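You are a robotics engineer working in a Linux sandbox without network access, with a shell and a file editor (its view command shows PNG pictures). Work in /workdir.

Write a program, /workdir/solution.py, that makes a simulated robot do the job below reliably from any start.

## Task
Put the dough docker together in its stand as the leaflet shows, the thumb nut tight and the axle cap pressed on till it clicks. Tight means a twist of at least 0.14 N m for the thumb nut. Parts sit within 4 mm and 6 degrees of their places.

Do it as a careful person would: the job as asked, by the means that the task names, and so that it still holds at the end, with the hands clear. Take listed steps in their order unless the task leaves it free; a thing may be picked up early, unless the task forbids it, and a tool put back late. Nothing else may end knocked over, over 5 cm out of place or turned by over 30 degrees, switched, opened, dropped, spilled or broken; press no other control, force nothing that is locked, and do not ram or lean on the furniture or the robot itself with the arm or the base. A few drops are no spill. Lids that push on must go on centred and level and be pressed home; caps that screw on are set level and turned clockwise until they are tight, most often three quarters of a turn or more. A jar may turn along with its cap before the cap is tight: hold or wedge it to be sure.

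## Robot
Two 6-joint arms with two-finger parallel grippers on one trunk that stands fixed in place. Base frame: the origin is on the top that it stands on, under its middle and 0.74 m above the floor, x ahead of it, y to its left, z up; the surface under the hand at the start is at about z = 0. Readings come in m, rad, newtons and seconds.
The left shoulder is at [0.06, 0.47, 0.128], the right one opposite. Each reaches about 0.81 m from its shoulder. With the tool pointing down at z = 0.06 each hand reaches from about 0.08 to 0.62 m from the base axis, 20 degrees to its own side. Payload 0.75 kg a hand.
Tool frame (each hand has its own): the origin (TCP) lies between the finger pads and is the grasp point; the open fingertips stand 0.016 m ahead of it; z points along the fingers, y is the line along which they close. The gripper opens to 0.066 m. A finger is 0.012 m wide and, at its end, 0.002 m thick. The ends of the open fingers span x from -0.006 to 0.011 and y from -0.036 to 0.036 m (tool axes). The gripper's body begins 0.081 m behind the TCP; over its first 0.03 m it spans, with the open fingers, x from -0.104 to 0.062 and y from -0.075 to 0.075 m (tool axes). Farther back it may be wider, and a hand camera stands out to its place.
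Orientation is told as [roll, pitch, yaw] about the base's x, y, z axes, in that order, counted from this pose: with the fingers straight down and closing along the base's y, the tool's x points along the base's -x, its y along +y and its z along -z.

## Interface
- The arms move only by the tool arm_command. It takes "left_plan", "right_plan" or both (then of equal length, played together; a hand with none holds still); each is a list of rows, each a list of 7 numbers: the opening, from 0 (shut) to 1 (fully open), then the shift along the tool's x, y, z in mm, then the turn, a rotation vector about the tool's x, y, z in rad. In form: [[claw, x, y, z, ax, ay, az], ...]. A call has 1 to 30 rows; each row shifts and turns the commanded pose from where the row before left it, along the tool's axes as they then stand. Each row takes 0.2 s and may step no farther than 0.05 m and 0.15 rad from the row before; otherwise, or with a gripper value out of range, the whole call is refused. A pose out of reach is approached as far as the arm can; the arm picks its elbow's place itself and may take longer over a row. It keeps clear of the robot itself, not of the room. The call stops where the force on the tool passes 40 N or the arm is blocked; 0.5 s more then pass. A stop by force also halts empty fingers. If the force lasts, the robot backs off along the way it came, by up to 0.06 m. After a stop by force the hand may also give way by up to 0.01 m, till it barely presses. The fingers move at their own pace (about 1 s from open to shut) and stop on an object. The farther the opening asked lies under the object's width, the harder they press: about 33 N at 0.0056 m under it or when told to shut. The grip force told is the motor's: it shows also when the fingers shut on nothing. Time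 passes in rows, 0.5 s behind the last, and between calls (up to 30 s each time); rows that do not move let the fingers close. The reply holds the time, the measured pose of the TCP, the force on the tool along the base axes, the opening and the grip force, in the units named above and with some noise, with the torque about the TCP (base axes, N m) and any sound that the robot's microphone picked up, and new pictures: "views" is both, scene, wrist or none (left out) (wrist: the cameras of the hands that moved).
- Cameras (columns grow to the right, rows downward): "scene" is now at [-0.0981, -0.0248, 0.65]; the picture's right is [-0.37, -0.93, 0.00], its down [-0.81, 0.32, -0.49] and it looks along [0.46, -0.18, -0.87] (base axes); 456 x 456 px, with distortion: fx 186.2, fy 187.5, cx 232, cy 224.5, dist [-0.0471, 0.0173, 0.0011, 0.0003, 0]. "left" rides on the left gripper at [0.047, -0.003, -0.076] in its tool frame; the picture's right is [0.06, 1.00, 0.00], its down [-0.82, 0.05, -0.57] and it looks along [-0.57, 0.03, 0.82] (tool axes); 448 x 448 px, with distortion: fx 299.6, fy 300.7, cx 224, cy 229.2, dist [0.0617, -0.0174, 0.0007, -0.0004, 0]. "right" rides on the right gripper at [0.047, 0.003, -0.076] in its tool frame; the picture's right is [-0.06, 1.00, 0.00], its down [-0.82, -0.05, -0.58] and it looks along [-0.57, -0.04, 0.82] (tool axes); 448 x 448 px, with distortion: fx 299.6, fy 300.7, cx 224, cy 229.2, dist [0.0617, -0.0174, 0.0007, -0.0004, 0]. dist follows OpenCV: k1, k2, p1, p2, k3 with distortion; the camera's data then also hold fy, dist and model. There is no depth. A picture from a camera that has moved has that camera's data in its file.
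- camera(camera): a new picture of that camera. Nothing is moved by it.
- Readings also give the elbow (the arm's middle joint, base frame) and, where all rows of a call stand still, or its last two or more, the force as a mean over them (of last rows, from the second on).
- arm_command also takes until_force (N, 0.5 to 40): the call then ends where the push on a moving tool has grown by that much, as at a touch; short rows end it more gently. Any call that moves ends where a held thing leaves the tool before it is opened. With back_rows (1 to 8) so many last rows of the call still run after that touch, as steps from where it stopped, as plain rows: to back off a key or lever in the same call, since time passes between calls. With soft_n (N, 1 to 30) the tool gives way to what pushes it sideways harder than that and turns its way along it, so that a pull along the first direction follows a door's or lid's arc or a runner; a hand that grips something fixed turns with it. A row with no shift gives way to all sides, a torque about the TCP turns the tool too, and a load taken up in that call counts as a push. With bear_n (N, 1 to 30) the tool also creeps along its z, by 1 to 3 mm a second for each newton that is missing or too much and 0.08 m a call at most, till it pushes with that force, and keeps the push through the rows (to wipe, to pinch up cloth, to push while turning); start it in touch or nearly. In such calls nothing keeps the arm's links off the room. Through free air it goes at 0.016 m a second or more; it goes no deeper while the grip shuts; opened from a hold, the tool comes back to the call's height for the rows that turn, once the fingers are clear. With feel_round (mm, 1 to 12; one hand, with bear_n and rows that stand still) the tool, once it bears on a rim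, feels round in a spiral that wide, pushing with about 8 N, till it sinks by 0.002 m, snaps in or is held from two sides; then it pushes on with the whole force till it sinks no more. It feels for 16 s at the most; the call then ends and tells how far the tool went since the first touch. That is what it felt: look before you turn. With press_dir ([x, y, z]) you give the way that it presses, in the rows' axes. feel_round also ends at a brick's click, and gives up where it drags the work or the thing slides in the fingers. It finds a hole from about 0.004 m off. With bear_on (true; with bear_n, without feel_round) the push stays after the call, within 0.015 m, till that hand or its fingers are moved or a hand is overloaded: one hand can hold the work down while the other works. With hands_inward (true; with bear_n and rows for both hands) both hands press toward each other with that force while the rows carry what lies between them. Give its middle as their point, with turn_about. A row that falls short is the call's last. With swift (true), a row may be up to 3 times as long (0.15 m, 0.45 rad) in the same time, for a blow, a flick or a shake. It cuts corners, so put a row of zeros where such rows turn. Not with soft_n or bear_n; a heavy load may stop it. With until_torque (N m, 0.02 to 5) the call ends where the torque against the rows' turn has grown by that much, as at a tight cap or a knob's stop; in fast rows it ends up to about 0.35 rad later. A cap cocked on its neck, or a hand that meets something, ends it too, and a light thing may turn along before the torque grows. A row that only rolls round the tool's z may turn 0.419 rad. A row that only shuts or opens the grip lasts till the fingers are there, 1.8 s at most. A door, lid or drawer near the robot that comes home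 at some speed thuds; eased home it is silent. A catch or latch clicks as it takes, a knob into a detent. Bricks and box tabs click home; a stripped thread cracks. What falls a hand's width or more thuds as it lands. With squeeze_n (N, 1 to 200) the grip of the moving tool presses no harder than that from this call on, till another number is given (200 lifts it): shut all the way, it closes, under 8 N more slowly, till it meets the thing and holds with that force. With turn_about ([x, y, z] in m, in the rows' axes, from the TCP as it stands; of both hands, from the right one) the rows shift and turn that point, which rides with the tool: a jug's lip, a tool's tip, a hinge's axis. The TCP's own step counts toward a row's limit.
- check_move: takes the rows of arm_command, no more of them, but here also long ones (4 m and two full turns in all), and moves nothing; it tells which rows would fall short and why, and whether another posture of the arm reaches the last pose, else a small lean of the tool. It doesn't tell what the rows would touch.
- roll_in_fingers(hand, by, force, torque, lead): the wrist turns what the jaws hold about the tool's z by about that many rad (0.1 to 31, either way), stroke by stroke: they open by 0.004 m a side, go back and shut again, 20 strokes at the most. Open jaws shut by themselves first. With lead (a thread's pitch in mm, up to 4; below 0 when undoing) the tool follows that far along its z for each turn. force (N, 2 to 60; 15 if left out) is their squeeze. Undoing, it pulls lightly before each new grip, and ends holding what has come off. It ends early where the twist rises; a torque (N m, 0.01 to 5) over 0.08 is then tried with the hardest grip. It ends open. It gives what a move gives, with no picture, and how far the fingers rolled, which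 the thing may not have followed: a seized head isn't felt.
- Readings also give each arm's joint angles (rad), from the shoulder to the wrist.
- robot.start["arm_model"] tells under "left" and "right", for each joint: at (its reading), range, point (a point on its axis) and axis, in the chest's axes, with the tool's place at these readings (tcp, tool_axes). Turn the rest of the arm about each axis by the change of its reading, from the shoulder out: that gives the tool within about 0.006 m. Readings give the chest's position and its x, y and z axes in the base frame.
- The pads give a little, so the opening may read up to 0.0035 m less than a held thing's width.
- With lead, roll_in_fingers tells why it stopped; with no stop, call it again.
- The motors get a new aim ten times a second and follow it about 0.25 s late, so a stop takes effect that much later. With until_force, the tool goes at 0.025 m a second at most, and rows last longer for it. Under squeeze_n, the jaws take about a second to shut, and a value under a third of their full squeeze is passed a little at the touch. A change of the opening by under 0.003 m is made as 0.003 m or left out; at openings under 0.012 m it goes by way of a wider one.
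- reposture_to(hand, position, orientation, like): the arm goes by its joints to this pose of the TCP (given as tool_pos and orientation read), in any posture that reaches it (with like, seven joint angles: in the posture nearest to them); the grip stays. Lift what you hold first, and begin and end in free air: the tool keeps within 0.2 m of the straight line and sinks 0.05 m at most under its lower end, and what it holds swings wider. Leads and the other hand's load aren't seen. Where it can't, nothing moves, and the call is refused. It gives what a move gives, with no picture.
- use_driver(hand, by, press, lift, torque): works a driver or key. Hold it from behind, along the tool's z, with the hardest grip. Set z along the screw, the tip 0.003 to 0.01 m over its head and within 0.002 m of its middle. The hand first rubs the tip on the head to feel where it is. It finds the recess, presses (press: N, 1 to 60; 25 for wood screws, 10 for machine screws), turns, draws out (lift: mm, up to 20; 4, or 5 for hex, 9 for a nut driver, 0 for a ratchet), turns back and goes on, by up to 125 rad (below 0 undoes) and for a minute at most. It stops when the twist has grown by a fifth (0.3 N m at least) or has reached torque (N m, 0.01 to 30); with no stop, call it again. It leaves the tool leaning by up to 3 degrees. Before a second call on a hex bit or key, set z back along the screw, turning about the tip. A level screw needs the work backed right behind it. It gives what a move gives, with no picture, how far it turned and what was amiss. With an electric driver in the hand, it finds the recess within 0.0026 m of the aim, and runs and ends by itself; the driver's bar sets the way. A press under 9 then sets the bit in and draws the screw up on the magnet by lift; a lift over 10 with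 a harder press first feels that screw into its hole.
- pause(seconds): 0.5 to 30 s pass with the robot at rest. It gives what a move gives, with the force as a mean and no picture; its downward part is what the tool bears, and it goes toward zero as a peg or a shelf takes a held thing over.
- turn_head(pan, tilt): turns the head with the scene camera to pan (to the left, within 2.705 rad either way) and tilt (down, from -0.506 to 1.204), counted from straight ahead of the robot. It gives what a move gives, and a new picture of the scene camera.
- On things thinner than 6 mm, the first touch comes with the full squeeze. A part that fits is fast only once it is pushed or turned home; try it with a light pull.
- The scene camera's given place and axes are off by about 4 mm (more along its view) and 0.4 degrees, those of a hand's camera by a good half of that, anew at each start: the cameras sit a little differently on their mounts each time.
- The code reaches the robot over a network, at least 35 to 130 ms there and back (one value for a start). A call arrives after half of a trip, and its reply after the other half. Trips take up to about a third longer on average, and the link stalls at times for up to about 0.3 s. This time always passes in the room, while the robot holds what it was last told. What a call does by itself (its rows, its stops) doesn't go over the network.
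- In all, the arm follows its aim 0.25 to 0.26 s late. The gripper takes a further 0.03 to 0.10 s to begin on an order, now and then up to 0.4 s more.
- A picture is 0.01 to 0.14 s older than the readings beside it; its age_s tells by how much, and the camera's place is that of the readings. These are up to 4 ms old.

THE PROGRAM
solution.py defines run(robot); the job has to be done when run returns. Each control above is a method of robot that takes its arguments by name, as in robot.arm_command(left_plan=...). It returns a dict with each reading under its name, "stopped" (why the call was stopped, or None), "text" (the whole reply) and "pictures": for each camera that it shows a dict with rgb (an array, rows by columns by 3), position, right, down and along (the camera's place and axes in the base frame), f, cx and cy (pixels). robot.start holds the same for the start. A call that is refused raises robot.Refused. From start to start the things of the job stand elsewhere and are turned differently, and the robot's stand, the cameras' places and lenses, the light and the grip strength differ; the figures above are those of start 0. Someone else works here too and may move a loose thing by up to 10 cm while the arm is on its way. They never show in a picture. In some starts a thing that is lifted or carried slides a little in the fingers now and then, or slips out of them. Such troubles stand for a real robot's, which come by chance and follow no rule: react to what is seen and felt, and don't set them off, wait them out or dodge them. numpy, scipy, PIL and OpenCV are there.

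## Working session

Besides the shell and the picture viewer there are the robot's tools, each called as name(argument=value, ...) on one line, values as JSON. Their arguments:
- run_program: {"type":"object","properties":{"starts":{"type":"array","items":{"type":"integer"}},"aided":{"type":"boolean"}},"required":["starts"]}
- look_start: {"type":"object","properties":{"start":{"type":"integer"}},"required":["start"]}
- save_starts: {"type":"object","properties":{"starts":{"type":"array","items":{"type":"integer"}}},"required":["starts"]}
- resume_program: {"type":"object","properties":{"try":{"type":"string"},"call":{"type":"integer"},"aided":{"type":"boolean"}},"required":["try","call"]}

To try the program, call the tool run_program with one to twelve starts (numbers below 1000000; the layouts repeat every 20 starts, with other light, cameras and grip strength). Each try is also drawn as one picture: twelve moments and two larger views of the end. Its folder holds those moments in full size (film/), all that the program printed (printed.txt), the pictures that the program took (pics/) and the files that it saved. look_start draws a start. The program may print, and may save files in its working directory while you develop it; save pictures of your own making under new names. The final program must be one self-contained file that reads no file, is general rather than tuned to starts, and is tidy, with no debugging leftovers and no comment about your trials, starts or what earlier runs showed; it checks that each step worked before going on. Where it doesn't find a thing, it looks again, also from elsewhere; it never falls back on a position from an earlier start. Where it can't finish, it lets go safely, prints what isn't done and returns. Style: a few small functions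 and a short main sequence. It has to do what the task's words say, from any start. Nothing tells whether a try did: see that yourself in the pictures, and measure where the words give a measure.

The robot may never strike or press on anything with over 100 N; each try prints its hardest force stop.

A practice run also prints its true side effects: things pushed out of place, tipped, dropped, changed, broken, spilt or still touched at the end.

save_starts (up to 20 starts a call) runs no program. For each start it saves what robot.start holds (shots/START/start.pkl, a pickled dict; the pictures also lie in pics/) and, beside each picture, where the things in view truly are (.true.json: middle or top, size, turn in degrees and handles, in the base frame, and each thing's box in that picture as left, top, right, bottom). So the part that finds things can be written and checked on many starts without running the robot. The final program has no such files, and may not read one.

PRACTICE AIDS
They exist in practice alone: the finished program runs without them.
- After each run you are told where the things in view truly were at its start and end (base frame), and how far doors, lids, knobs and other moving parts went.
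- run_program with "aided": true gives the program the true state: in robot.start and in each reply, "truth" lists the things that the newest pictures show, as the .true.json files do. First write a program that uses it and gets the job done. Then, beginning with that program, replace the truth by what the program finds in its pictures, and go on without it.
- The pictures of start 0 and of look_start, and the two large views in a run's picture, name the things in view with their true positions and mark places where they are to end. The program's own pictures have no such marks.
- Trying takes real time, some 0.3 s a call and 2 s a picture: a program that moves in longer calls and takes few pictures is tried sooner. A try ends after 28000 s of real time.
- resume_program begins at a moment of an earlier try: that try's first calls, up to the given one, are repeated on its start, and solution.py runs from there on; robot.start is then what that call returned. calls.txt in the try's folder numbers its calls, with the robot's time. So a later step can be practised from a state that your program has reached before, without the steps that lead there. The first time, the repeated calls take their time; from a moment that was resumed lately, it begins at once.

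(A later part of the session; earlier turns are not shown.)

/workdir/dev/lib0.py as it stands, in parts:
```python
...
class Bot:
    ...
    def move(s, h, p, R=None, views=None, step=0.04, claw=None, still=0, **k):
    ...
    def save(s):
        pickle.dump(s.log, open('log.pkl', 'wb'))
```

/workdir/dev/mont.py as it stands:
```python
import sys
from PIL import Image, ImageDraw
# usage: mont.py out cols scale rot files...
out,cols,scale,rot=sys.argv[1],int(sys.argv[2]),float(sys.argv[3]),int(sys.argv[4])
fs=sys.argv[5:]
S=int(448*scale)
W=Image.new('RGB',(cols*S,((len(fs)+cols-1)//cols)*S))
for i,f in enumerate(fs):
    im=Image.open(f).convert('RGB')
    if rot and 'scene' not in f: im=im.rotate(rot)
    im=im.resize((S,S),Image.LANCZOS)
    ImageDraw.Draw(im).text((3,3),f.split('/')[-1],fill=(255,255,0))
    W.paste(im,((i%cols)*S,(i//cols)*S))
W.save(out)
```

View /workdir/tmp/m.png

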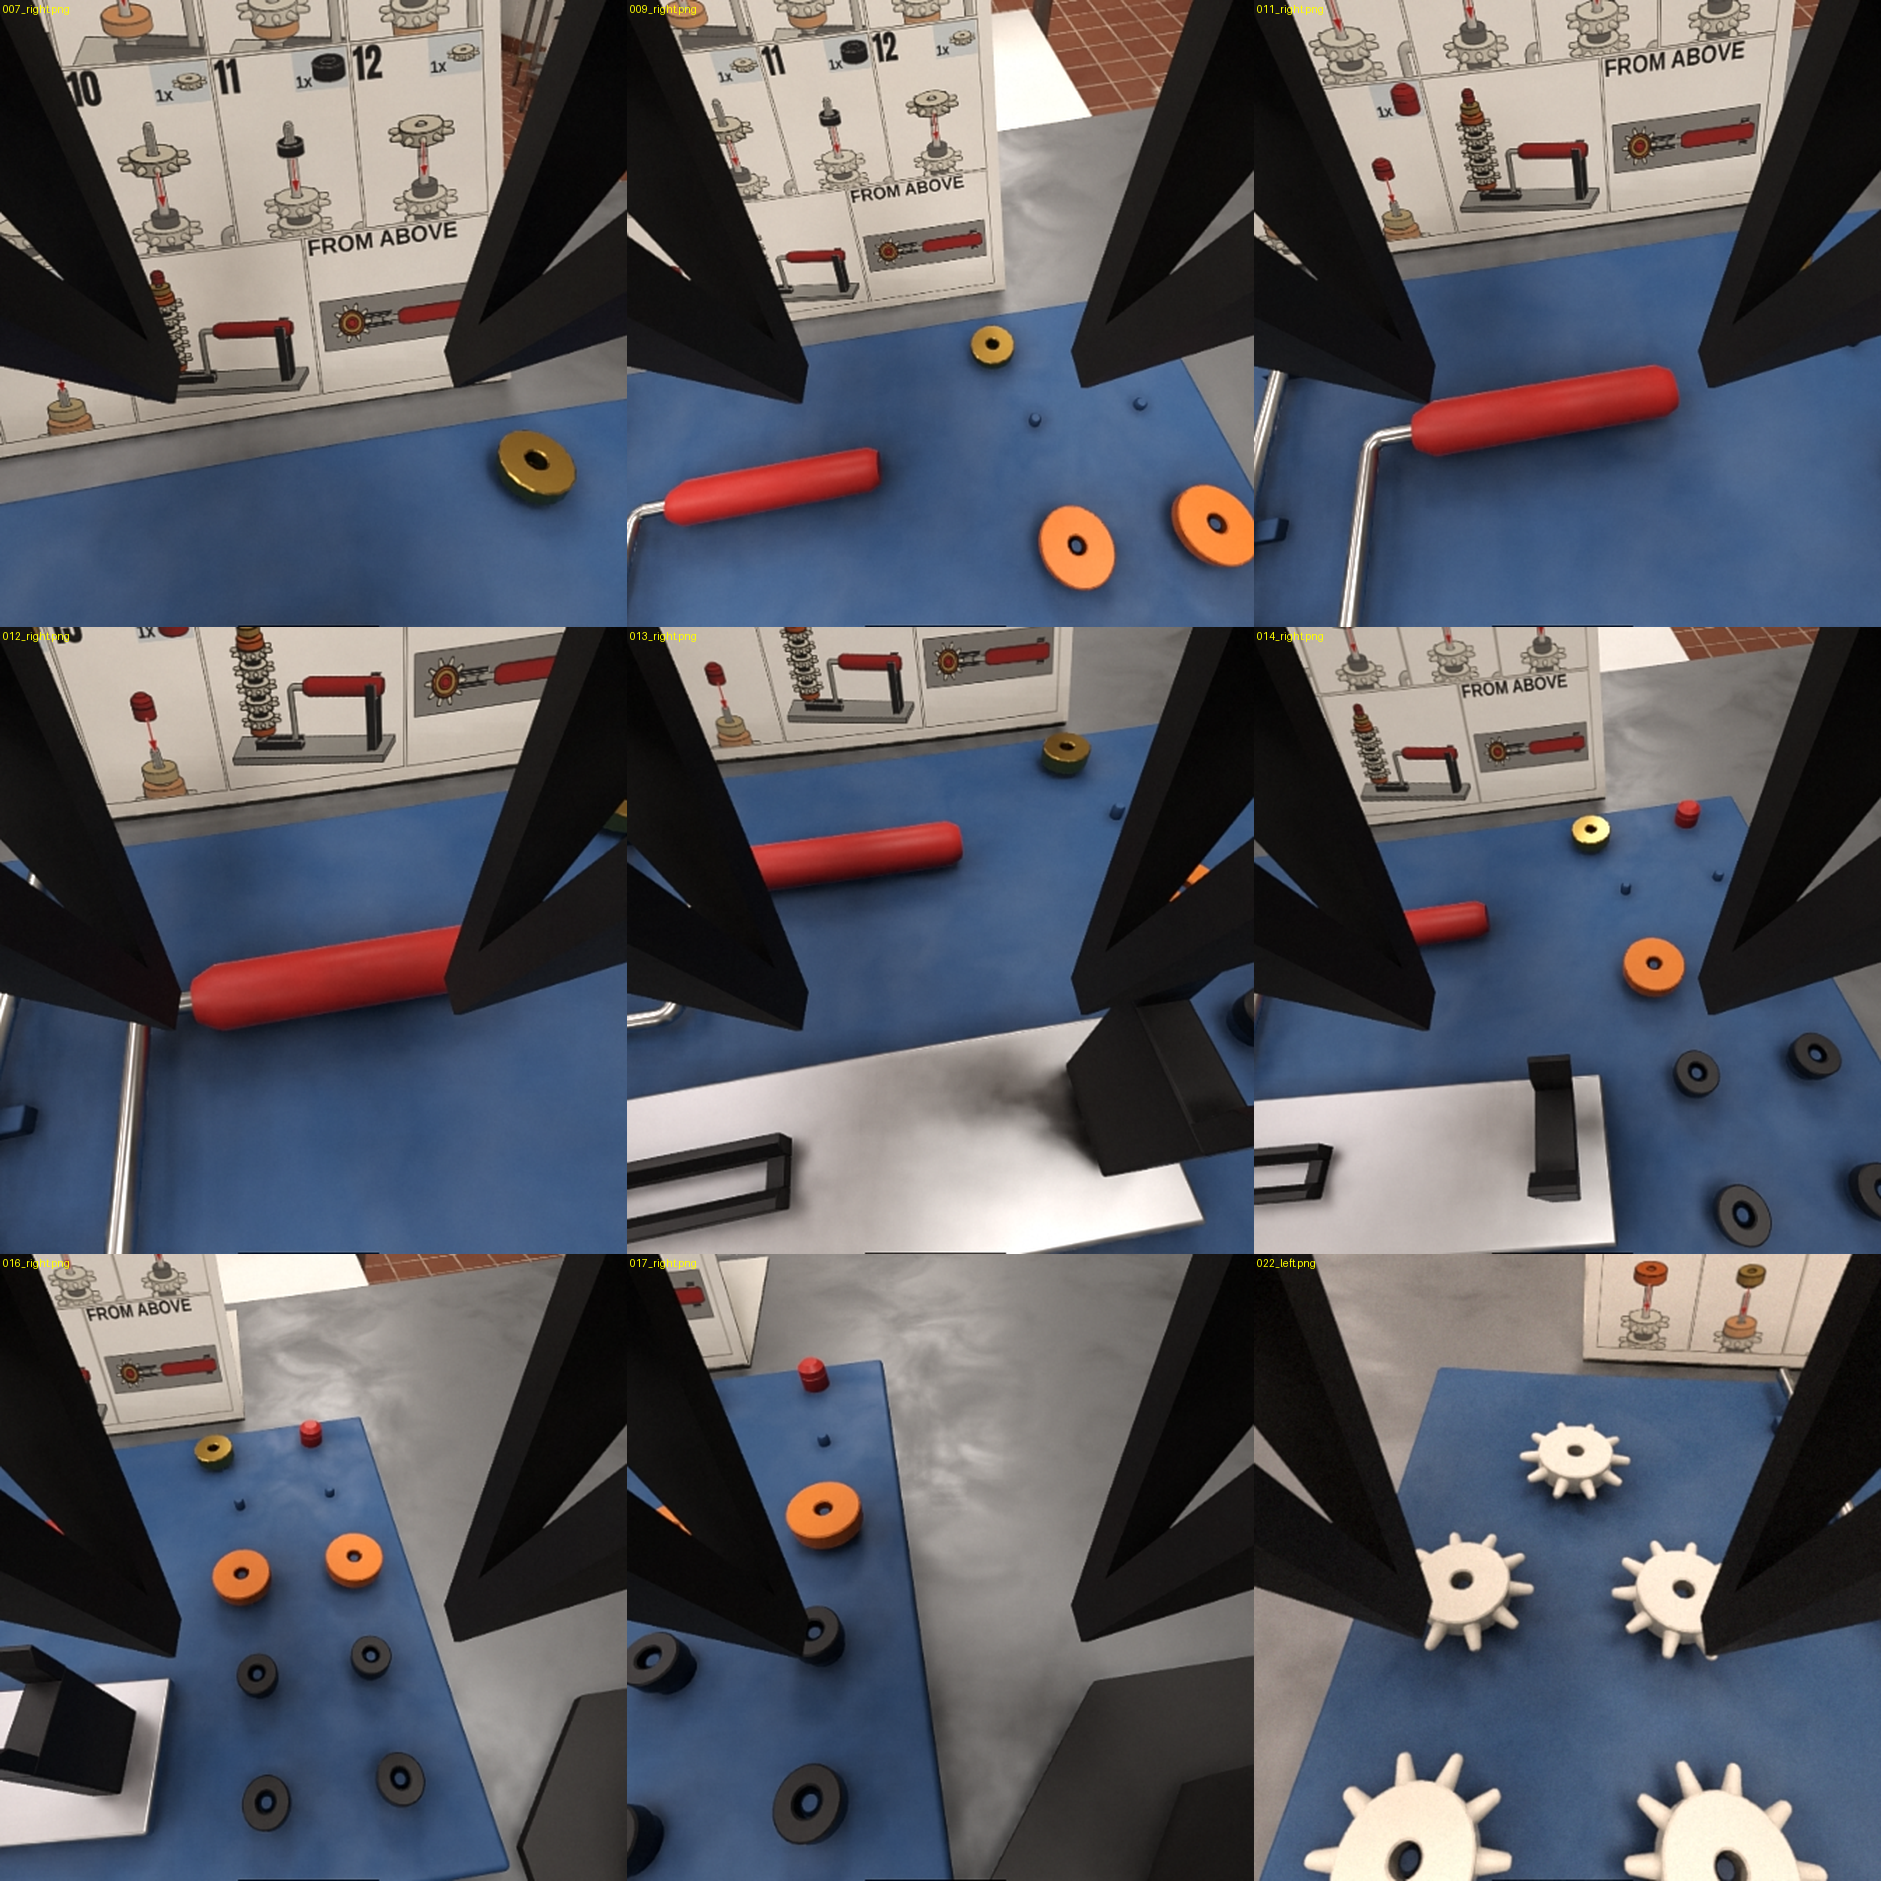

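```bash
cd /workdir
cat > dev/kin.py <<'EOF'
SIGN = {'left': -1., 'right': 1.}
def Rz(a): c, s = np.cos(a), np.sin(a); return np.array([[c, -s, 0], [s, c, 0], [0, 0, 1.]])
def Ry(a): c, s = np.cos(a), np.sin(a); return np.array([[c, 0, s], [0, 1., 0], [-s, 0, c]])
def Rx(a): c, s = np.cos(a), np.sin(a); return np.array([[1., 0, 0], [0, c, -s], [0, s, c]])
UP = np.array([0.05955, 0, 0.3]); FORE = 0.3; HAND = 0.1997
def shoulder(h): return np.array([0.06, -0.47 * SIGN[h], 0.128])
def fk(h, q, full=False):
    A = Rz(q[0]); B = A @ Ry(q[1]); C = B @ Ry(q[2]); D = C @ Rz(q[3]); E = D @ Ry(q[4]); F = E @ Rz(q[5])
    s = shoulder(h); e = s + B @ UP; w = e + C[:, 2] * FORE; p = w + F[:, 2] * HAND
    if full: return p, F, [s, s, e, w, w, w], [A[:, 2], B[:, 1], C[:, 1], D[:, 2], E[:, 1], F[:, 2]]
    return p, F
def ik(h, p, R, like=None):
    w = p - R[:, 2] * HAND - shoulder(h)
    L = np.linalg.norm(UP); d = np.linalg.norm(w); off = np.arctan2(UP[0], UP[2])
    c = (d * d - L * L - FORE ** 2) / (2 * L * FORE)
    if abs(c) > 1: return None
    bend = np.arccos(c)
    q1 = np.arctan2(w[1], w[0])
    q2 = np.arctan2(np.hypot(w[0], w[1]), w[2]) - np.arctan2(FORE * np.sin(bend), L + FORE * c) - off
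    q3 = bend + off
    M = (Rz(q1) @ Ry(q2 + q3)).T @ R
    q5 = np.arccos(np.clip(M[2, 2], -1, 1)); q4 = np.arctan2(M[1, 2], M[0, 2]); q6 = np.arctan2(M[2, 1], -M[2, 0])
    q = np.array([q1, q2, q3, q4, q5, q6])
    if like is not None:
        wrap = lambda a: (a + np.pi) % (2 * np.pi) - np.pi
        alt = np.array([q1, q2, q3, wrap(q4 + np.pi), -q5, wrap(q6 + np.pi)])
        if np.abs(alt - like).sum() < np.abs(q - like).sum(): q = alt
    return q
def jq(h, r):
    a = np.array(r[h + '_joint angles']); s = SIGN[h]
    return np.array([s * a[0], a[1], a[3], s * a[4], a[5], s * a[6]])
def aim(h, p, tilt=0., spin=0.):
    """tool pointing down, leaning outward by tilt, spun about its own z"""
    d = np.array(p) - shoulder(h)
    return Rz(np.arctan2(d[1], d[0])) @ Ry(np.pi - tilt) @ Rz(spin)
CAM = {'left': np.array([0.047, -0.003, -0.076]), 'right': np.array([0.047, 0.003, -0.076])}
def project(pic, P, pose=None):
    c, M = pose if pose is not None else (np.array(pic['position']), np.array([pic['right'], pic['down'], pic['along']]).T)
    X = (np.atleast_2d(P) - c) @ M
    x, y = X[:, 0] / X[:, 2], X[:, 1] / X[:, 2]
    k1, k2, p1, p2, k3 = pic['dist']; r2 = x * x + y * y; f = 1 + r2 * (k1 + r2 * (k2 + r2 * k3))
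    return np.c_[pic['f'] * (x * f + 2 * p1 * x * y + p2 * (r2 + 2 * x * x)) + pic['cx'], pic['fy'] * (y * f + p1 * (r2 + 2 * y * y) + 2 * p2 * x * y) + pic['cy']]
def rays(pic, uv):
    K = np.array([[pic['f'], 0, pic['cx']], [0, pic['fy'], pic['cy']], [0, 0, 1]])
    n = cv2.undistortPoints(np.array(uv, float).reshape(-1, 1, 2), K, np.array(pic['dist'], float)).reshape(-1, 2)
    return np.c_[n, np.ones(len(n))]
EOF
cat dev/lib0.py dev/kin.py > dev/L.py
python3 -c "
import sys; sys.path.insert(0,'dev')
from L import *
L=pickle.load(open('runs/003_start1/log.pkl','rb'))
for r in L[:19:2]:
  for h in ['right']:
    p,R=fk(h,jq(h,r)); pm=np.array(r[h+'_tool_pos']); Rm=rot(r[h+'_orientation'])
    print((p-pm)*1000, Rot.from_matrix(R.T@Rm).as_rotvec(), ik(h,pm,Rm)-jq(h,r))
r=L[-1];h='left';p,R=fk(h,jq(h,r)); pm=np.array(r[h+'_tool_pos']); Rm=rot(r[h+'_orientation']);print((p-pm)*1000, Rot.from_matrix(R.T@Rm).as_rotvec())
for i in range(6):
  s=pickle.load(open(f'shots/{i}/start.pkl','rb'))
  for h in ['left','right']:
    pic=s['pictures'][h];pm=np.array(s[h+'_tool_pos']); Rm=rot(s[h+'_orientation'])
    print(i,h,Rm.T@(pic['position']-pm),Rm.T@pic['along'],Rm.T@pic['right'],pic['f'],pic['fy'],pic['cx'],pic['cy'],pic['dist'])
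print(L[3]['truth'])
"
cat > dev/e2.py <<'EOF'
def run(robot):
    b = Bot(robot)
    h='right'
    def go(h,p,tilt=0,spin=0,views='wrist',**k):
        R=aim(h,p,tilt,spin); q=ik(h,np.array(p),R)
        if q is None: print('unreachable',p); return
        return b.move(h,p,R,views=views,still=2,**k)
    b.move(h,[0.33,-0.35,0.2],rot([0,0,0]))
    # cap, lying
    go(h,[0.35,-0.414,0.04]); go(h,[0.355,-0.414,0.04],0,1.4); go(h,[0.355,-0.414,0.04],0,2.8);go(h,[0.33,-0.35,0.1],0,0,views=None)
    go(h,[0.312,-0.24,0.05]); go(h,[0.25,-0.26,0.055]); go(h,[0.33,-0.15,0.12],views=None)
    b.move(h,[0.385,0.03,0.06],rot([0,-0.2,1.0]),views='wrist')
    b.move(h,[0.385,0.03,0.05],rot([0,0.,0.0]),views='wrist')
    b.move(h,[0.27,0.03,0.05],rot([0,0.,0.0]),views='wrist')
    b.move(h,[0.26,0.0,0.06],rot([0,0.,1.2]),views='wrist')
    b.move(h,[0.26,-0.02,0.16],rot([0,0.,1.2]),views='wrist')
    b.move(h,[0.17,-0.02,0.15],rot([0,0.,1.57]),views='wrist')
    b.move(h,[0.17,-0.16,0.2],rot([0,0.,1.57]),views='wrist')
    b.move(h,[0.17,-0.17,0.15],rot([0,0.,1.57]),views='wrist')
    b.move(h,[0.2,-0.2,0.2],rot([0,0.,1.57]))
    go(h,[0.25,-0.15,0.22],0,0,views=None)
    h='left'
    go(h,[0.25,0.25,0.2],views=None)
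    go(h,[0.23,0.135,0.06]);go(h,[0.2,0.1,0.12],0.3);go(h,[0.17,0.01,0.06],0.3);go(h,[0.19,0.06,0.1],0.5)
    go(h,[0.22,0.12,0.25],0.9)
    b.move('right',[0.25,-0.15,0.22],aim('right',[0.25,-0.15,0.22],0,1.57),views='both')
    b.log.append(robot.camera(camera='left'))
    b.save()
EOF
cat dev/L.py dev/e2.py > solution.py
```

```text
[-0.1762  0.2661  0.3558] [ 0.0004 -0.0006  0.0016] [-0.0007 -0.0003  0.0015 -0.0005 -0.0017  0.0008]
[-0.3647  0.1298  0.1576] [ 0.0014 -0.0004  0.0025] [-0.0003  0.0011 -0.0008 -0.0012  0.0005  0.0024]
[-0.3763  0.055  -0.232 ] [-0.0011 -0.0018  0.0006] [-0.0003 -0.0085  0.0165 -0.     -0.0098  0.0023]
[-0.4048 -0.0586 -0.3444] [-0.0014 -0.0017  0.0007] [-0.0005 -0.0006  0.     -0.0006 -0.0017  0.0003]
[-0.0078  0.0759 -0.0139] [-0.0012 -0.0006  0.0001] [-0.0003 -0.001   0.0012  0.0003 -0.0015 -0.0002]
[-0.0155  0.0411 -0.2068] [-0.001  -0.      0.0019] [-0.0003 -0.0009  0.0007  0.0005 -0.0007  0.0014]
[-0.4093 -0.2502 -0.1117] [-0.0007 -0.0012 -0.0002] [-0.0004  0.0005 -0.0009 -0.0007 -0.0008 -0.0004]
[0.2078 0.303  0.023 ] [-0.0006 -0.0013  0.0039] [-0.0002 -0.0028  0.0015 -0.0004 -0.0001  0.0038]
[-0.6403  0.1763 -0.2227] [ 0.0007 -0.0028  0.0025] [-0.0002 -0.0002 -0.0006 -0.0017 -0.0016  0.0031]
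[-0.2268 -0.1324 -0.3402] [-0.0006 -0.0013 -0.001 ] [ 0.0001 -0.0003 -0.0009  0.0004 -0.0002 -0.001 ]
[-0.2924  0.6036 -0.1279] [ 0.0008 -0.0014 -0.002 ]
0 left [ 0.0481 -0.0028 -0.0758] [-0.5724  0.0335  0.8193] [0.0593 0.9982 0.0005] 299.6 300.7 224.0 229.2 [ 0.0617 -0.0174  0.0007 -0.0004  0.    ]
0 right [ 0.0451  0.0017 -0.075 ] [-0.573  -0.0361  0.8188] [-0.0618  0.9981  0.0008] 299.6 300.7 224.0 229.2 [ 0.0617 -0.0174  0.0007 -0.0004  0.    ]
1 left [ 0.0467 -0.0035 -0.0755] [-0.5734  0.0353  0.8186] [ 0.059   0.9982 -0.0017] 299.6 300.7 224.0 229.2 [ 0.0617 -0.0174  0.0007 -0.0004  0.    ]
1 right [ 0.047   0.0042 -0.0756] [-0.5732 -0.0323  0.8189] [-0.0594  0.9982 -0.0022] 299.6 300.7 224.0 229.2 [ 0.0617 -0.0174  0.0007 -0.0004  0.    ]
2 left [ 0.0477 -0.003  -0.0757] [-0.5735  0.0339  0.8185] [ 0.0584  0.9983 -0.0004] 299.6 300.7 224.0 229.2 [ 0.0617 -0.0174  0.0007 -0.0004  0.    ]
2 right [ 0.0458  0.0023 -0.0753] [-0.5737 -0.0344  0.8184] [-0.0602  0.9982 -0.0001] 299.6 300.7 224.0 229.2 [ 0.0617 -0.0174  0.0007 -0.0004  0.    ]
3 left [ 0.0461 -0.0028 -0.0758] [-0.5733  0.0348  0.8185] [ 0.0591  0.9982 -0.001 ] 299.6 300.7 224.0 229.2 [ 0.0617 -0.0174  0.0007 -0.0004  0.    ]
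3 right [ 0.0488  0.0041 -0.0747] [-0.5732 -0.0349  0.8187] [-0.061   0.9982 -0.0001] 299.6 300.7 224.0 229.2 [ 0.0617 -0.0174  0.0007 -0.0004  0.    ]
4 left [ 0.0469 -0.0023 -0.0758] [-0.5737  0.0347  0.8183] [0.0614 0.9981 0.0008] 299.6 300.7 224.0 229.2 [ 0.0617 -0.0174  0.0007 -0.0004  0.    ]
4 right [ 0.048   0.0017 -0.0753] [-0.5735 -0.034   0.8184] [-0.0588  0.9983  0.0003] 299.6 300.7 224.0 229.2 [ 0.0617 -0.0174  0.0007 -0.0004  0.    ]
5 left [ 0.0461 -0.0029 -0.0756] [-0.5733  0.0338  0.8186] [0.0601 0.9982 0.001 ] 299.6 300.7 224.0 229.2 [ 0.0617 -0.0174  0.0007 -0.0004  0.    ]
5 right [ 0.0485  0.0038 -0.0746] [-0.5745 -0.0351  0.8177] [-0.0597  0.9982  0.001 ] 299.6 300.7 224.0 229.2 [ 0.0617 -0.0174  0.0007 -0.0004  0.    ]
[{'name': 'docker frame', 'centre': [0.319, -0.054, 0.024], 'size': [0.194, 0.024, 0.172], 'yaw': -90.0, 'tilt': 90, 'foot_top_z': [0.012, 0.036]}, {'name': 'end disc', 'centre': [0.26, -0.25, 0.025], 'size': [0.036, 0.034, 0.01], 'yaw': -90.0, 'tilt': 0, 'foot_top_z': [0.02, 0.03]}, {'name': 'pin wheel', 'centre': [0.145, 0.212, 0.026], 'size': [0.057, 0.055, 0.012], 'yaw': -90.0, 'tilt': 0, 'foot_top_z': [0.02, 0.032]}, {'name': 'spacer', 'centre': [0.135, -0.255, 0.025], 'size': [0.022, 0.021, 0.01], 'yaw': -90.0, 'tilt': 0, 'foot_top_z': [0.02, 0.03]}, {'name': 'pin wheel', 'centre': [0.145, 0.122, 0.026], 'size': [0.057, 0.055, 0.012], 'yaw': -90.0, 'tilt': 0, 'foot_top_z': [0.02, 0.032]}, {'name': 'spacer', 'centre': [0.135, -0.318, 0.025], 'size': [0.022, 0.021, 0.01], 'yaw': -90.0, 'tilt': 0, 'foot_top_z': [0.02, 0.03]}, {'name': 'pin wheel', 'centre': [0.235, 0.212, 0.026], 'size': [0.057, 0.055, 0.012], 'yaw': -90.0, 'tilt': 0, 'foot_top_z': [0.02, 0.032]}, {'name': 'spacer', 'centre': [0.195, -0.255, 0.025], 'size': [0.022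, 0.021, 0.01], 'yaw': -90.0, 'tilt': 0, 'foot_top_z': [0.02, 0.03]}, {'name': 'pin wheel', 'centre': [0.235, 0.122, 0.026], 'size': [0.057, 0.055, 0.012], 'yaw': -90.0, 'tilt': 0, 'foot_top_z': [0.02, 0.032]}, {'name': 'spacer', 'centre': [0.195, -0.318, 0.025], 'size': [0.022, 0.021, 0.01], 'yaw': -90.0, 'tilt': 0, 'foot_top_z': [0.02, 0.03]}, {'name': 'pin wheel', 'centre': [0.315, 0.167, 0.026], 'size': [0.057, 0.055, 0.012], 'yaw': -90.0, 'tilt': 0, 'foot_top_z': [0.02, 0.032]}, {'name': 'end disc', 'centre': [0.26, -0.322, 0.025], 'size': [0.036, 0.034, 0.01], 'yaw': -90.0, 'tilt': 0, 'foot_top_z': [0.02, 0.03]}, {'name': 'thumb nut', 'centre': [0.383, -0.234, 0.019], 'size': [0.03, 0.029, 0.014], 'yaw': 124.0, 'tilt': 0, 'foot_top_z': [0.012, 0.026]}, {'name': 'axle cap', 'centre': [0.391, -0.313, 0.021], 'size': [0.018, 0.018, 0.017], 'yaw': 108.0, 'tilt': 0, 'foot_top_z': [0.012, 0.029]}, {'name': 'dough docker leaflet', 'centre': [0.54, -0.05, 0.133], 'size': [0.42, 0.193, 0.265], 'yaw': -91.0, 'tilt': 0, 'foot_top_z': [0.0, 0.265]}, {'name': 'docker drying board', 'centre': [0.255, -0.05, 0.014], 'size': [0.62, 0.32, 0.027], 'yaw': -90.0, 'tilt': 0, 'foot_top_z': [0.0, 0.027]}]
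```

run_program(starts=[8], aided=true)

```text
start 8: the program ran to its end; ended at 49 s after 26 calls; force stops 1, the hardest at 40 N; side effects: none; picture: runs/004_start8/film.png
truly, at the start (base frame, m): docker frame middle [0.319, -0.054, 0.024], turned -90.0 degrees; end disc middle [0.26, -0.25, 0.025], turned -90.0 degrees; pin wheel middle [0.145, 0.212, 0.026], turned -90.0 degrees; spacer middle [0.135, -0.255, 0.025], turned -90.0 degrees; pin wheel middle [0.145, 0.122, 0.026], turned -90.0 degrees; spacer middle [0.135, -0.318, 0.025], turned -90.0 degrees; pin wheel middle [0.235, 0.212, 0.026], turned -90.0 degrees; spacer middle [0.195, -0.255, 0.025], turned -90.0 degrees; pin wheel middle [0.235, 0.122, 0.026], turned -90.0 degrees; spacer middle [0.195, -0.318, 0.025], turned -90.0 degrees; pin wheel middle [0.315, 0.167, 0.026], turned -90.0 degrees; end disc middle [0.26, -0.322, 0.025], turned -90.0 degrees; thumb nut middle [0.322, -0.231, 0.019], turned -34.0 degrees; axle cap middle [0.365, -0.414, 0.009], turned 178.0 degrees; docker stand middle [0.17, -0.08, 0.064], turned -90.0 degrees; docker drying board middle [0.255, -0.05, 0.014], turned -90.0 degrees
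truly, at the end (base frame, m): docker frame middle [0.28, -0.067, 0.025], turned -96.0 degrees; end disc middle [0.257, -0.252, 0.025], turned -90.0 degrees; pin wheel middle [0.139, 0.209, 0.026], turned -90.0 degrees; spacer middle [0.132, -0.258, 0.025], turned -90.0 degrees; pin wheel middle [0.139, 0.119, 0.026], turned -90.0 degrees; spacer middle [0.132, -0.321, 0.025], turned -90.0 degrees; pin wheel middle [0.228, 0.21, 0.026], turned -90.0 degrees; spacer middle [0.192, -0.258, 0.025], turned -90.0 degrees; pin wheel middle [0.229, 0.12, 0.026], turned -90.0 degrees; spacer middle [0.192, -0.321, 0.025], turned -90.0 degrees; pin wheel middle [0.309, 0.165, 0.026], turned -90.0 degrees; end disc middle [0.257, -0.324, 0.025], turned -89.0 degrees; thumb nut middle [0.318, -0.233, 0.019], turned -34.0 degrees; axle cap middle [0.365, -0.414, 0.009], turned 178.0 degrees; docker stand middle [0.164, -0.083, 0.064], turned -89.0 degrees; docker drying board middle [0.25, -0.052, 0.014], turned -90.0 degrees
[ 0.33 -0.35  0.1 ] err mm [-2.6 -1.7 -8.2] deg [-0.3882  1.4564 -0.5888] F [0.2, -0.6, -8.0] t 14.9
right to [ 0.312 -0.24   0.05 ] err mm [-1.4 -3.6 -0.5] deg [-0.4047  0.0198 -0.3881] F [-7.0, -6.0, -0.2] t 16.8
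right to [ 0.25  -0.26   0.055] err mm [ 3.5 -0.8 -1.5] deg [-0.6248  0.3346 -0.134 ] F [6.0, 6.1, -2.2] t 18.2
right to [ 0.33 -0.15  0.12] err mm [-2.4 -2.7 -0.1] deg [-0.2592 -0.306  -0.2259] F [-8.7, -10.9, -3.5] t 20.1
right to [0.385 0.03  0.06 ] err mm [ 3.3 -6.2  3.3] deg [-0.5023 -0.1435 -0.4796] F [-11.5, -17.8, -3.1] t 21.7
right to [0.385 0.03  0.05 ] err mm [-1.4 -1.5 -1.8] deg [-0.0877 -0.8057  3.838 ] F [1.6, 4.1, 2.2] t 23.9
right to [0.27 0.03 0.05] err mm [ 26.9 -18.6 -17.3] deg [-1.0624 -2.0193  1.4704] F [24.4, 20.8, -3.6] t 25.3
STOPPED stopped in row 3 (right hand): the force on the tool passed its limit at 40 N (the readings are from after the stop); the commanded pose is now the measured one
right to [0.26 0.   0.06] err mm [ 35.6  10.  -25.1] deg [  0.5796  -2.5835 -63.7802] F [-7.3, -14.2, -1.7] t 26.4
right to [ 0.26 -0.02  0.16] err mm [ 17.   22.8 -43.4] deg [ -1.3329  -2.9565 -63.9611] F [-0.2, -1.8, -5.9] t 27.6
right to [ 0.17 -0.02  0.15] err mm [ 71.9  93.8 -22.4] deg [  1.289   -2.671  -66.8803] F [-3.1, -12.4, -1.1] t 29.0
right to [ 0.17 -0.16  0.2 ] err mm [-61.  178.8 -45.2] deg [ -0.1201  -3.8347 -66.3764] F [1.9, 18.2, 3.7] t 30.6
right to [ 0.17 -0.17  0.15] err mm [-67.1 183.7 -41.5] deg [  0.1945  -3.6816 -66.4922] F [1.3, 15.0, 1.9] t 31.6
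right to [ 0.2 -0.2  0.2] err mm [-114.3  179.   -42.9] deg [  0.6652  -3.6278 -66.4946] F [1.6, 15.4, 1.5] t 32.6
right to [ 0.25 -0.15  0.22] err mm [-99.6 103.2 -36.9] deg [ -0.0071  -3.3854 -65.7353] F [1.2, 8.9, 0.2] t 34.5
left to [0.25 0.25 0.2 ] err mm [1.5 0.4 3.1] deg [-0.0712 -0.9697 -0.028 ] F [0.7, -0.4, 4.8] t 37.1
left to [0.23  0.135 0.06 ] err mm [0.8 5.5 2.1] deg [ 0.7228 -0.5309  0.4668] F [-2.8, 8.5, 1.3] t 39.1
left to [0.2  0.1  0.12] err mm [  3.    0.  -10.5] deg [ 2.0409 -0.0522  0.1709] F [5.3, -9.9, 0.4] t 40.8
left to [0.17 0.01 0.06] err mm [11.2  6.8 -2.4] deg [ 0.9295 -0.379   2.8218] F [2.8, 10.8, -0.1] t 42.4
left to [0.19 0.06 0.1 ] err mm [ -0.2   3.6 -11.1] deg [ 2.1322 -0.2875  0.1783] F [1.5, -10.5, -1.9] t 43.8
left to [0.22 0.12 0.25] err mm [-1.1 -2.4 -9.8] deg [ 1.6763 -0.2438 -0.0339] F [3.9, -7.3, 1.1] t 45.9
right to [ 0.25 -0.15  0.22] err mm [-97.6 100.9 -33.9] deg [  0.3574  -3.2743 -65.329 ] F [2.5, 11.9, 3.7] t 48.9
```

```bash
cd /workdir; P=runs/004_start8/pics; ls $P/*.png | tr '\n' ' ' | sed "s#$P/##g"; head -8 runs/004_start8/printed.txt;  python3 dev/mont.py tmp/m.png 3 1.4 180 $(ls $P/*_right.png | sed -n 2,10p)
```

```text
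000_left.png 000_right.png 000_scene.png 002_right.png 003_right.png 005_right.png 008_right.png 009_right.png 012_right.png 013_right.png 014_right.png 016_right.png 017_right.png 018_right.png 019_right.png 021_right.png 026_left.png 027_left.png 028_left.png 030_left.png 031_left.png 032_right.png 032_scene.png 033_left.png right to [ 0.33 -0.35  0.2 ] err mm [2.2 1.7 1.2] deg [-0.1146  0.4011  0.0004] F [6.7, 2.9, 3.3] t 1.2
right to [ 0.35  -0.414  0.04 ] err mm [3.5 0.2 4.8] deg [ 0.2995 -0.6423  0.0723] F [1.6, 1.3, 4.9] t 3.2
right to [ 0.355 -0.414  0.04 ] err mm [-1.4  0.7  1.4] deg [ 0.3487 -0.1139  0.0797] F [-9.1, -1.9, -1.3] t 6.5
right to [ 0.355 -0.414  0.04 ] err mm [-0.9  0.2  1.5] deg [ 0.2353 -0.0611  0.2525] F [-7.2, -2.0, -0.3] t 9.5
right to [ 0.33 -0.35  0.1 ] err mm [-2.6 -1.7 -8.2] deg [-0.3882  1.4564 -0.5888] F [0.2, -0.6, -8.0] t 14.9
right to [ 0.312 -0.24   0.05 ] err mm [-1.4 -3.6 -0.5] deg [-0.4047  0.0198 -0.3881] F [-7.0, -6.0, -0.2] t 16.8
right to [ 0.25  -0.26   0.055] err mm [ 3.5 -0.8 -1.5] deg [-0.6248  0.3346 -0.134 ] F [6.0, 6.1, -2.2] t 18.2
right to [ 0.33 -0.15  0.12] err mm [-2.4 -2.7 -0.1] deg [-0.2592 -0.306  -0.2259] F [-8.7, -10.9, -3.5] t 20.1
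```

View /workdir/tmp/m.png

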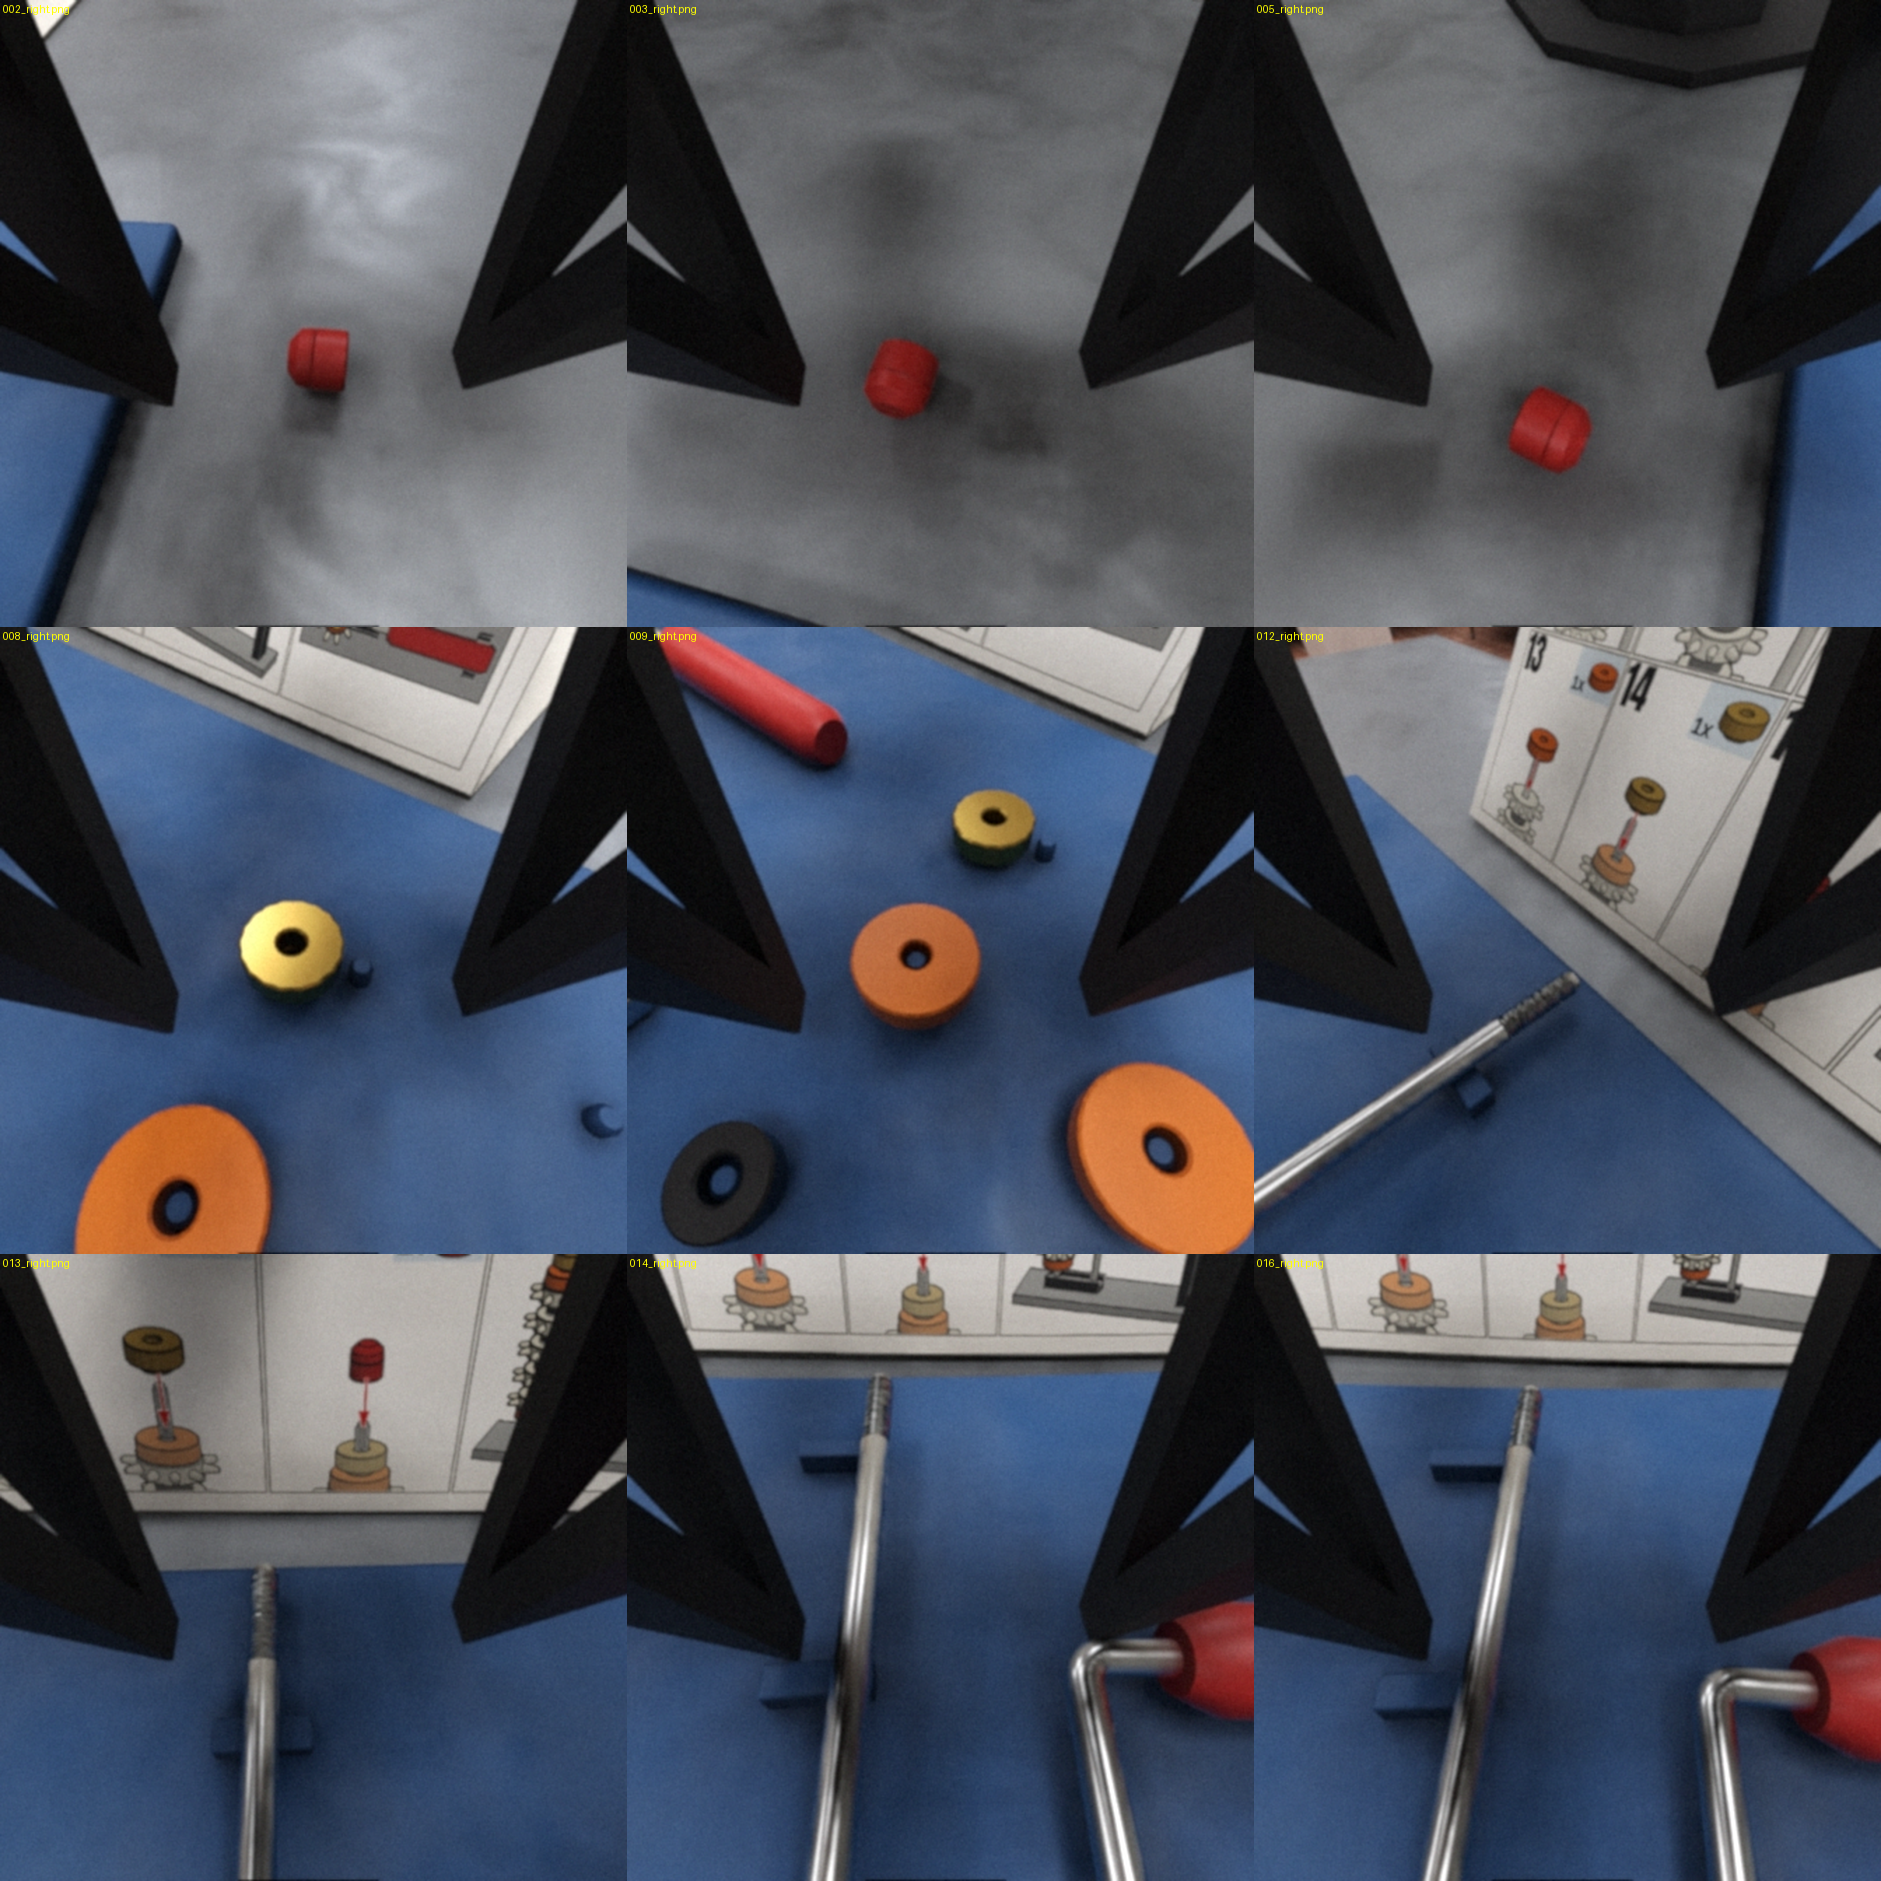

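```bash
cd /workdir; cat > tmp/a.py <<'EOF'
import sys; sys.path.insert(0,'dev')
from L import *
# finger tip positions in all starts
from PIL import Image
ims=[]
for i in range(20):
    s=pickle.load(open(f'shots/{i}/start.pkl','rb'))
    for h in ['left']:
        g=s['pictures'][h]['rgb'].max(2).astype(float)
        m=g<45
        l=m[130:230,90:150]; r=m[130:230,310:370]
        yl=np.where(l.any(1))[0].min()+130; xl=np.where(l.any(0))[0].max()+90
        yr=np.where(r.any(1))[0].min()+130; xr=np.where(r.any(0))[0].min()+310
        pic=s['pictures'][h];pm=np.array(s[h+'_tool_pos']); Rm=rot(s[h+'_orientation'])
        print(i,h,xl,yl,xr,yr,Rm.T@(pic['position']-pm)*1000,Rm.T@pic['along'], s[h+'_finger_gap'], np.median(g[250:300,30:60]))
EOF
python3 tmp/a.py;  P=runs/004_start8/pics; python3 dev/mont.py tmp/m.png 3 1.4 180 $P/0{26,27,28,30,31,33}_left.png
```

```text
0 left 129 159 330 171 [ 48.0703  -2.7612 -75.7732] [-0.5724  0.0335  0.8193] 0.066 12.0
1 left 127 161 321 174 [ 46.6812  -3.5    -75.4829] [-0.5734  0.0353  0.8186] 0.066 16.0
2 left 126 160 317 171 [ 47.6891  -3.006  -75.6739] [-0.5735  0.0339  0.8185] 0.0659 15.0
3 left 128 146 332 159 [ 46.1081  -2.8    -75.8336] [-0.5733  0.0348  0.8185] 0.066 11.0
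4 left 129 152 319 164 [ 46.9316  -2.3484 -75.7782] [-0.5737  0.0347  0.8183] 0.066 15.0
5 left 119 153 315 165 [ 46.0526  -2.9393 -75.6493] [-0.5733  0.0338  0.8186] 0.0661 8.0
6 left 126 161 315 172 [ 46.5343  -2.8    -75.5927] [-0.5754  0.0346  0.8171] 0.0659 13.0
7 left 122 148 321 161 [ 47.7684  -2.7327 -75.6847] [-0.5758  0.0343  0.8169] 0.066 13.0
8 left 132 167 322 178 [ 47.778   -2.8426 -75.7789] [-0.5738  0.0348  0.8182] 0.066 17.0
9 left 128 158 324 171 [ 47.6812  -3.3509 -75.4674] [-0.5725  0.036   0.819 ] 0.0659 21.0
10 left 123 152 317 165 [ 46.5302  -1.8511 -75.5726] [-0.5743  0.0363  0.8177] 0.066 10.0
11 left 119 161 317 174 [ 46.9812  -3.6    -75.4802] [-0.5743  0.0349  0.8179] 0.0659 15.0
12 left 148 133 320 133 [ 47.7308  -2.3404 -75.7079] [-0.573   0.0361  0.8187] 0.066 7.0
13 left 122 167 310 179 [ 46.3309  -3.5486 -75.6848] [-0.5746  0.0332  0.8178] 0.0661 10.0
14 left 125 166 312 178 [ 47.7787  -2.1942 -75.6731] [-0.5742  0.0339  0.818 ] 0.0661 15.0
15 left 122 156 323 169 [ 47.383   -3.2973 -75.6904] [-0.5731  0.033   0.8188] 0.0659 11.0
16 left 130 159 315 171 [ 47.7218  -2.5897 -75.4043] [-0.5735  0.0348  0.8185] 0.0659 6.0
17 left 131 156 329 130 [ 46.1239  -2.8299 -75.826 ] [-0.5731  0.0354  0.8187] 0.066 11.0
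18 left 129 155 323 167 [ 46.6492  -3.6409 -75.4447] [-0.5731  0.0353  0.8187] 0.0659 14.0
19 left 121 160 315 172 [ 47.3717  -2.3845 -75.5869] [-0.5729  0.0346  0.8189] 0.066 20.0
```

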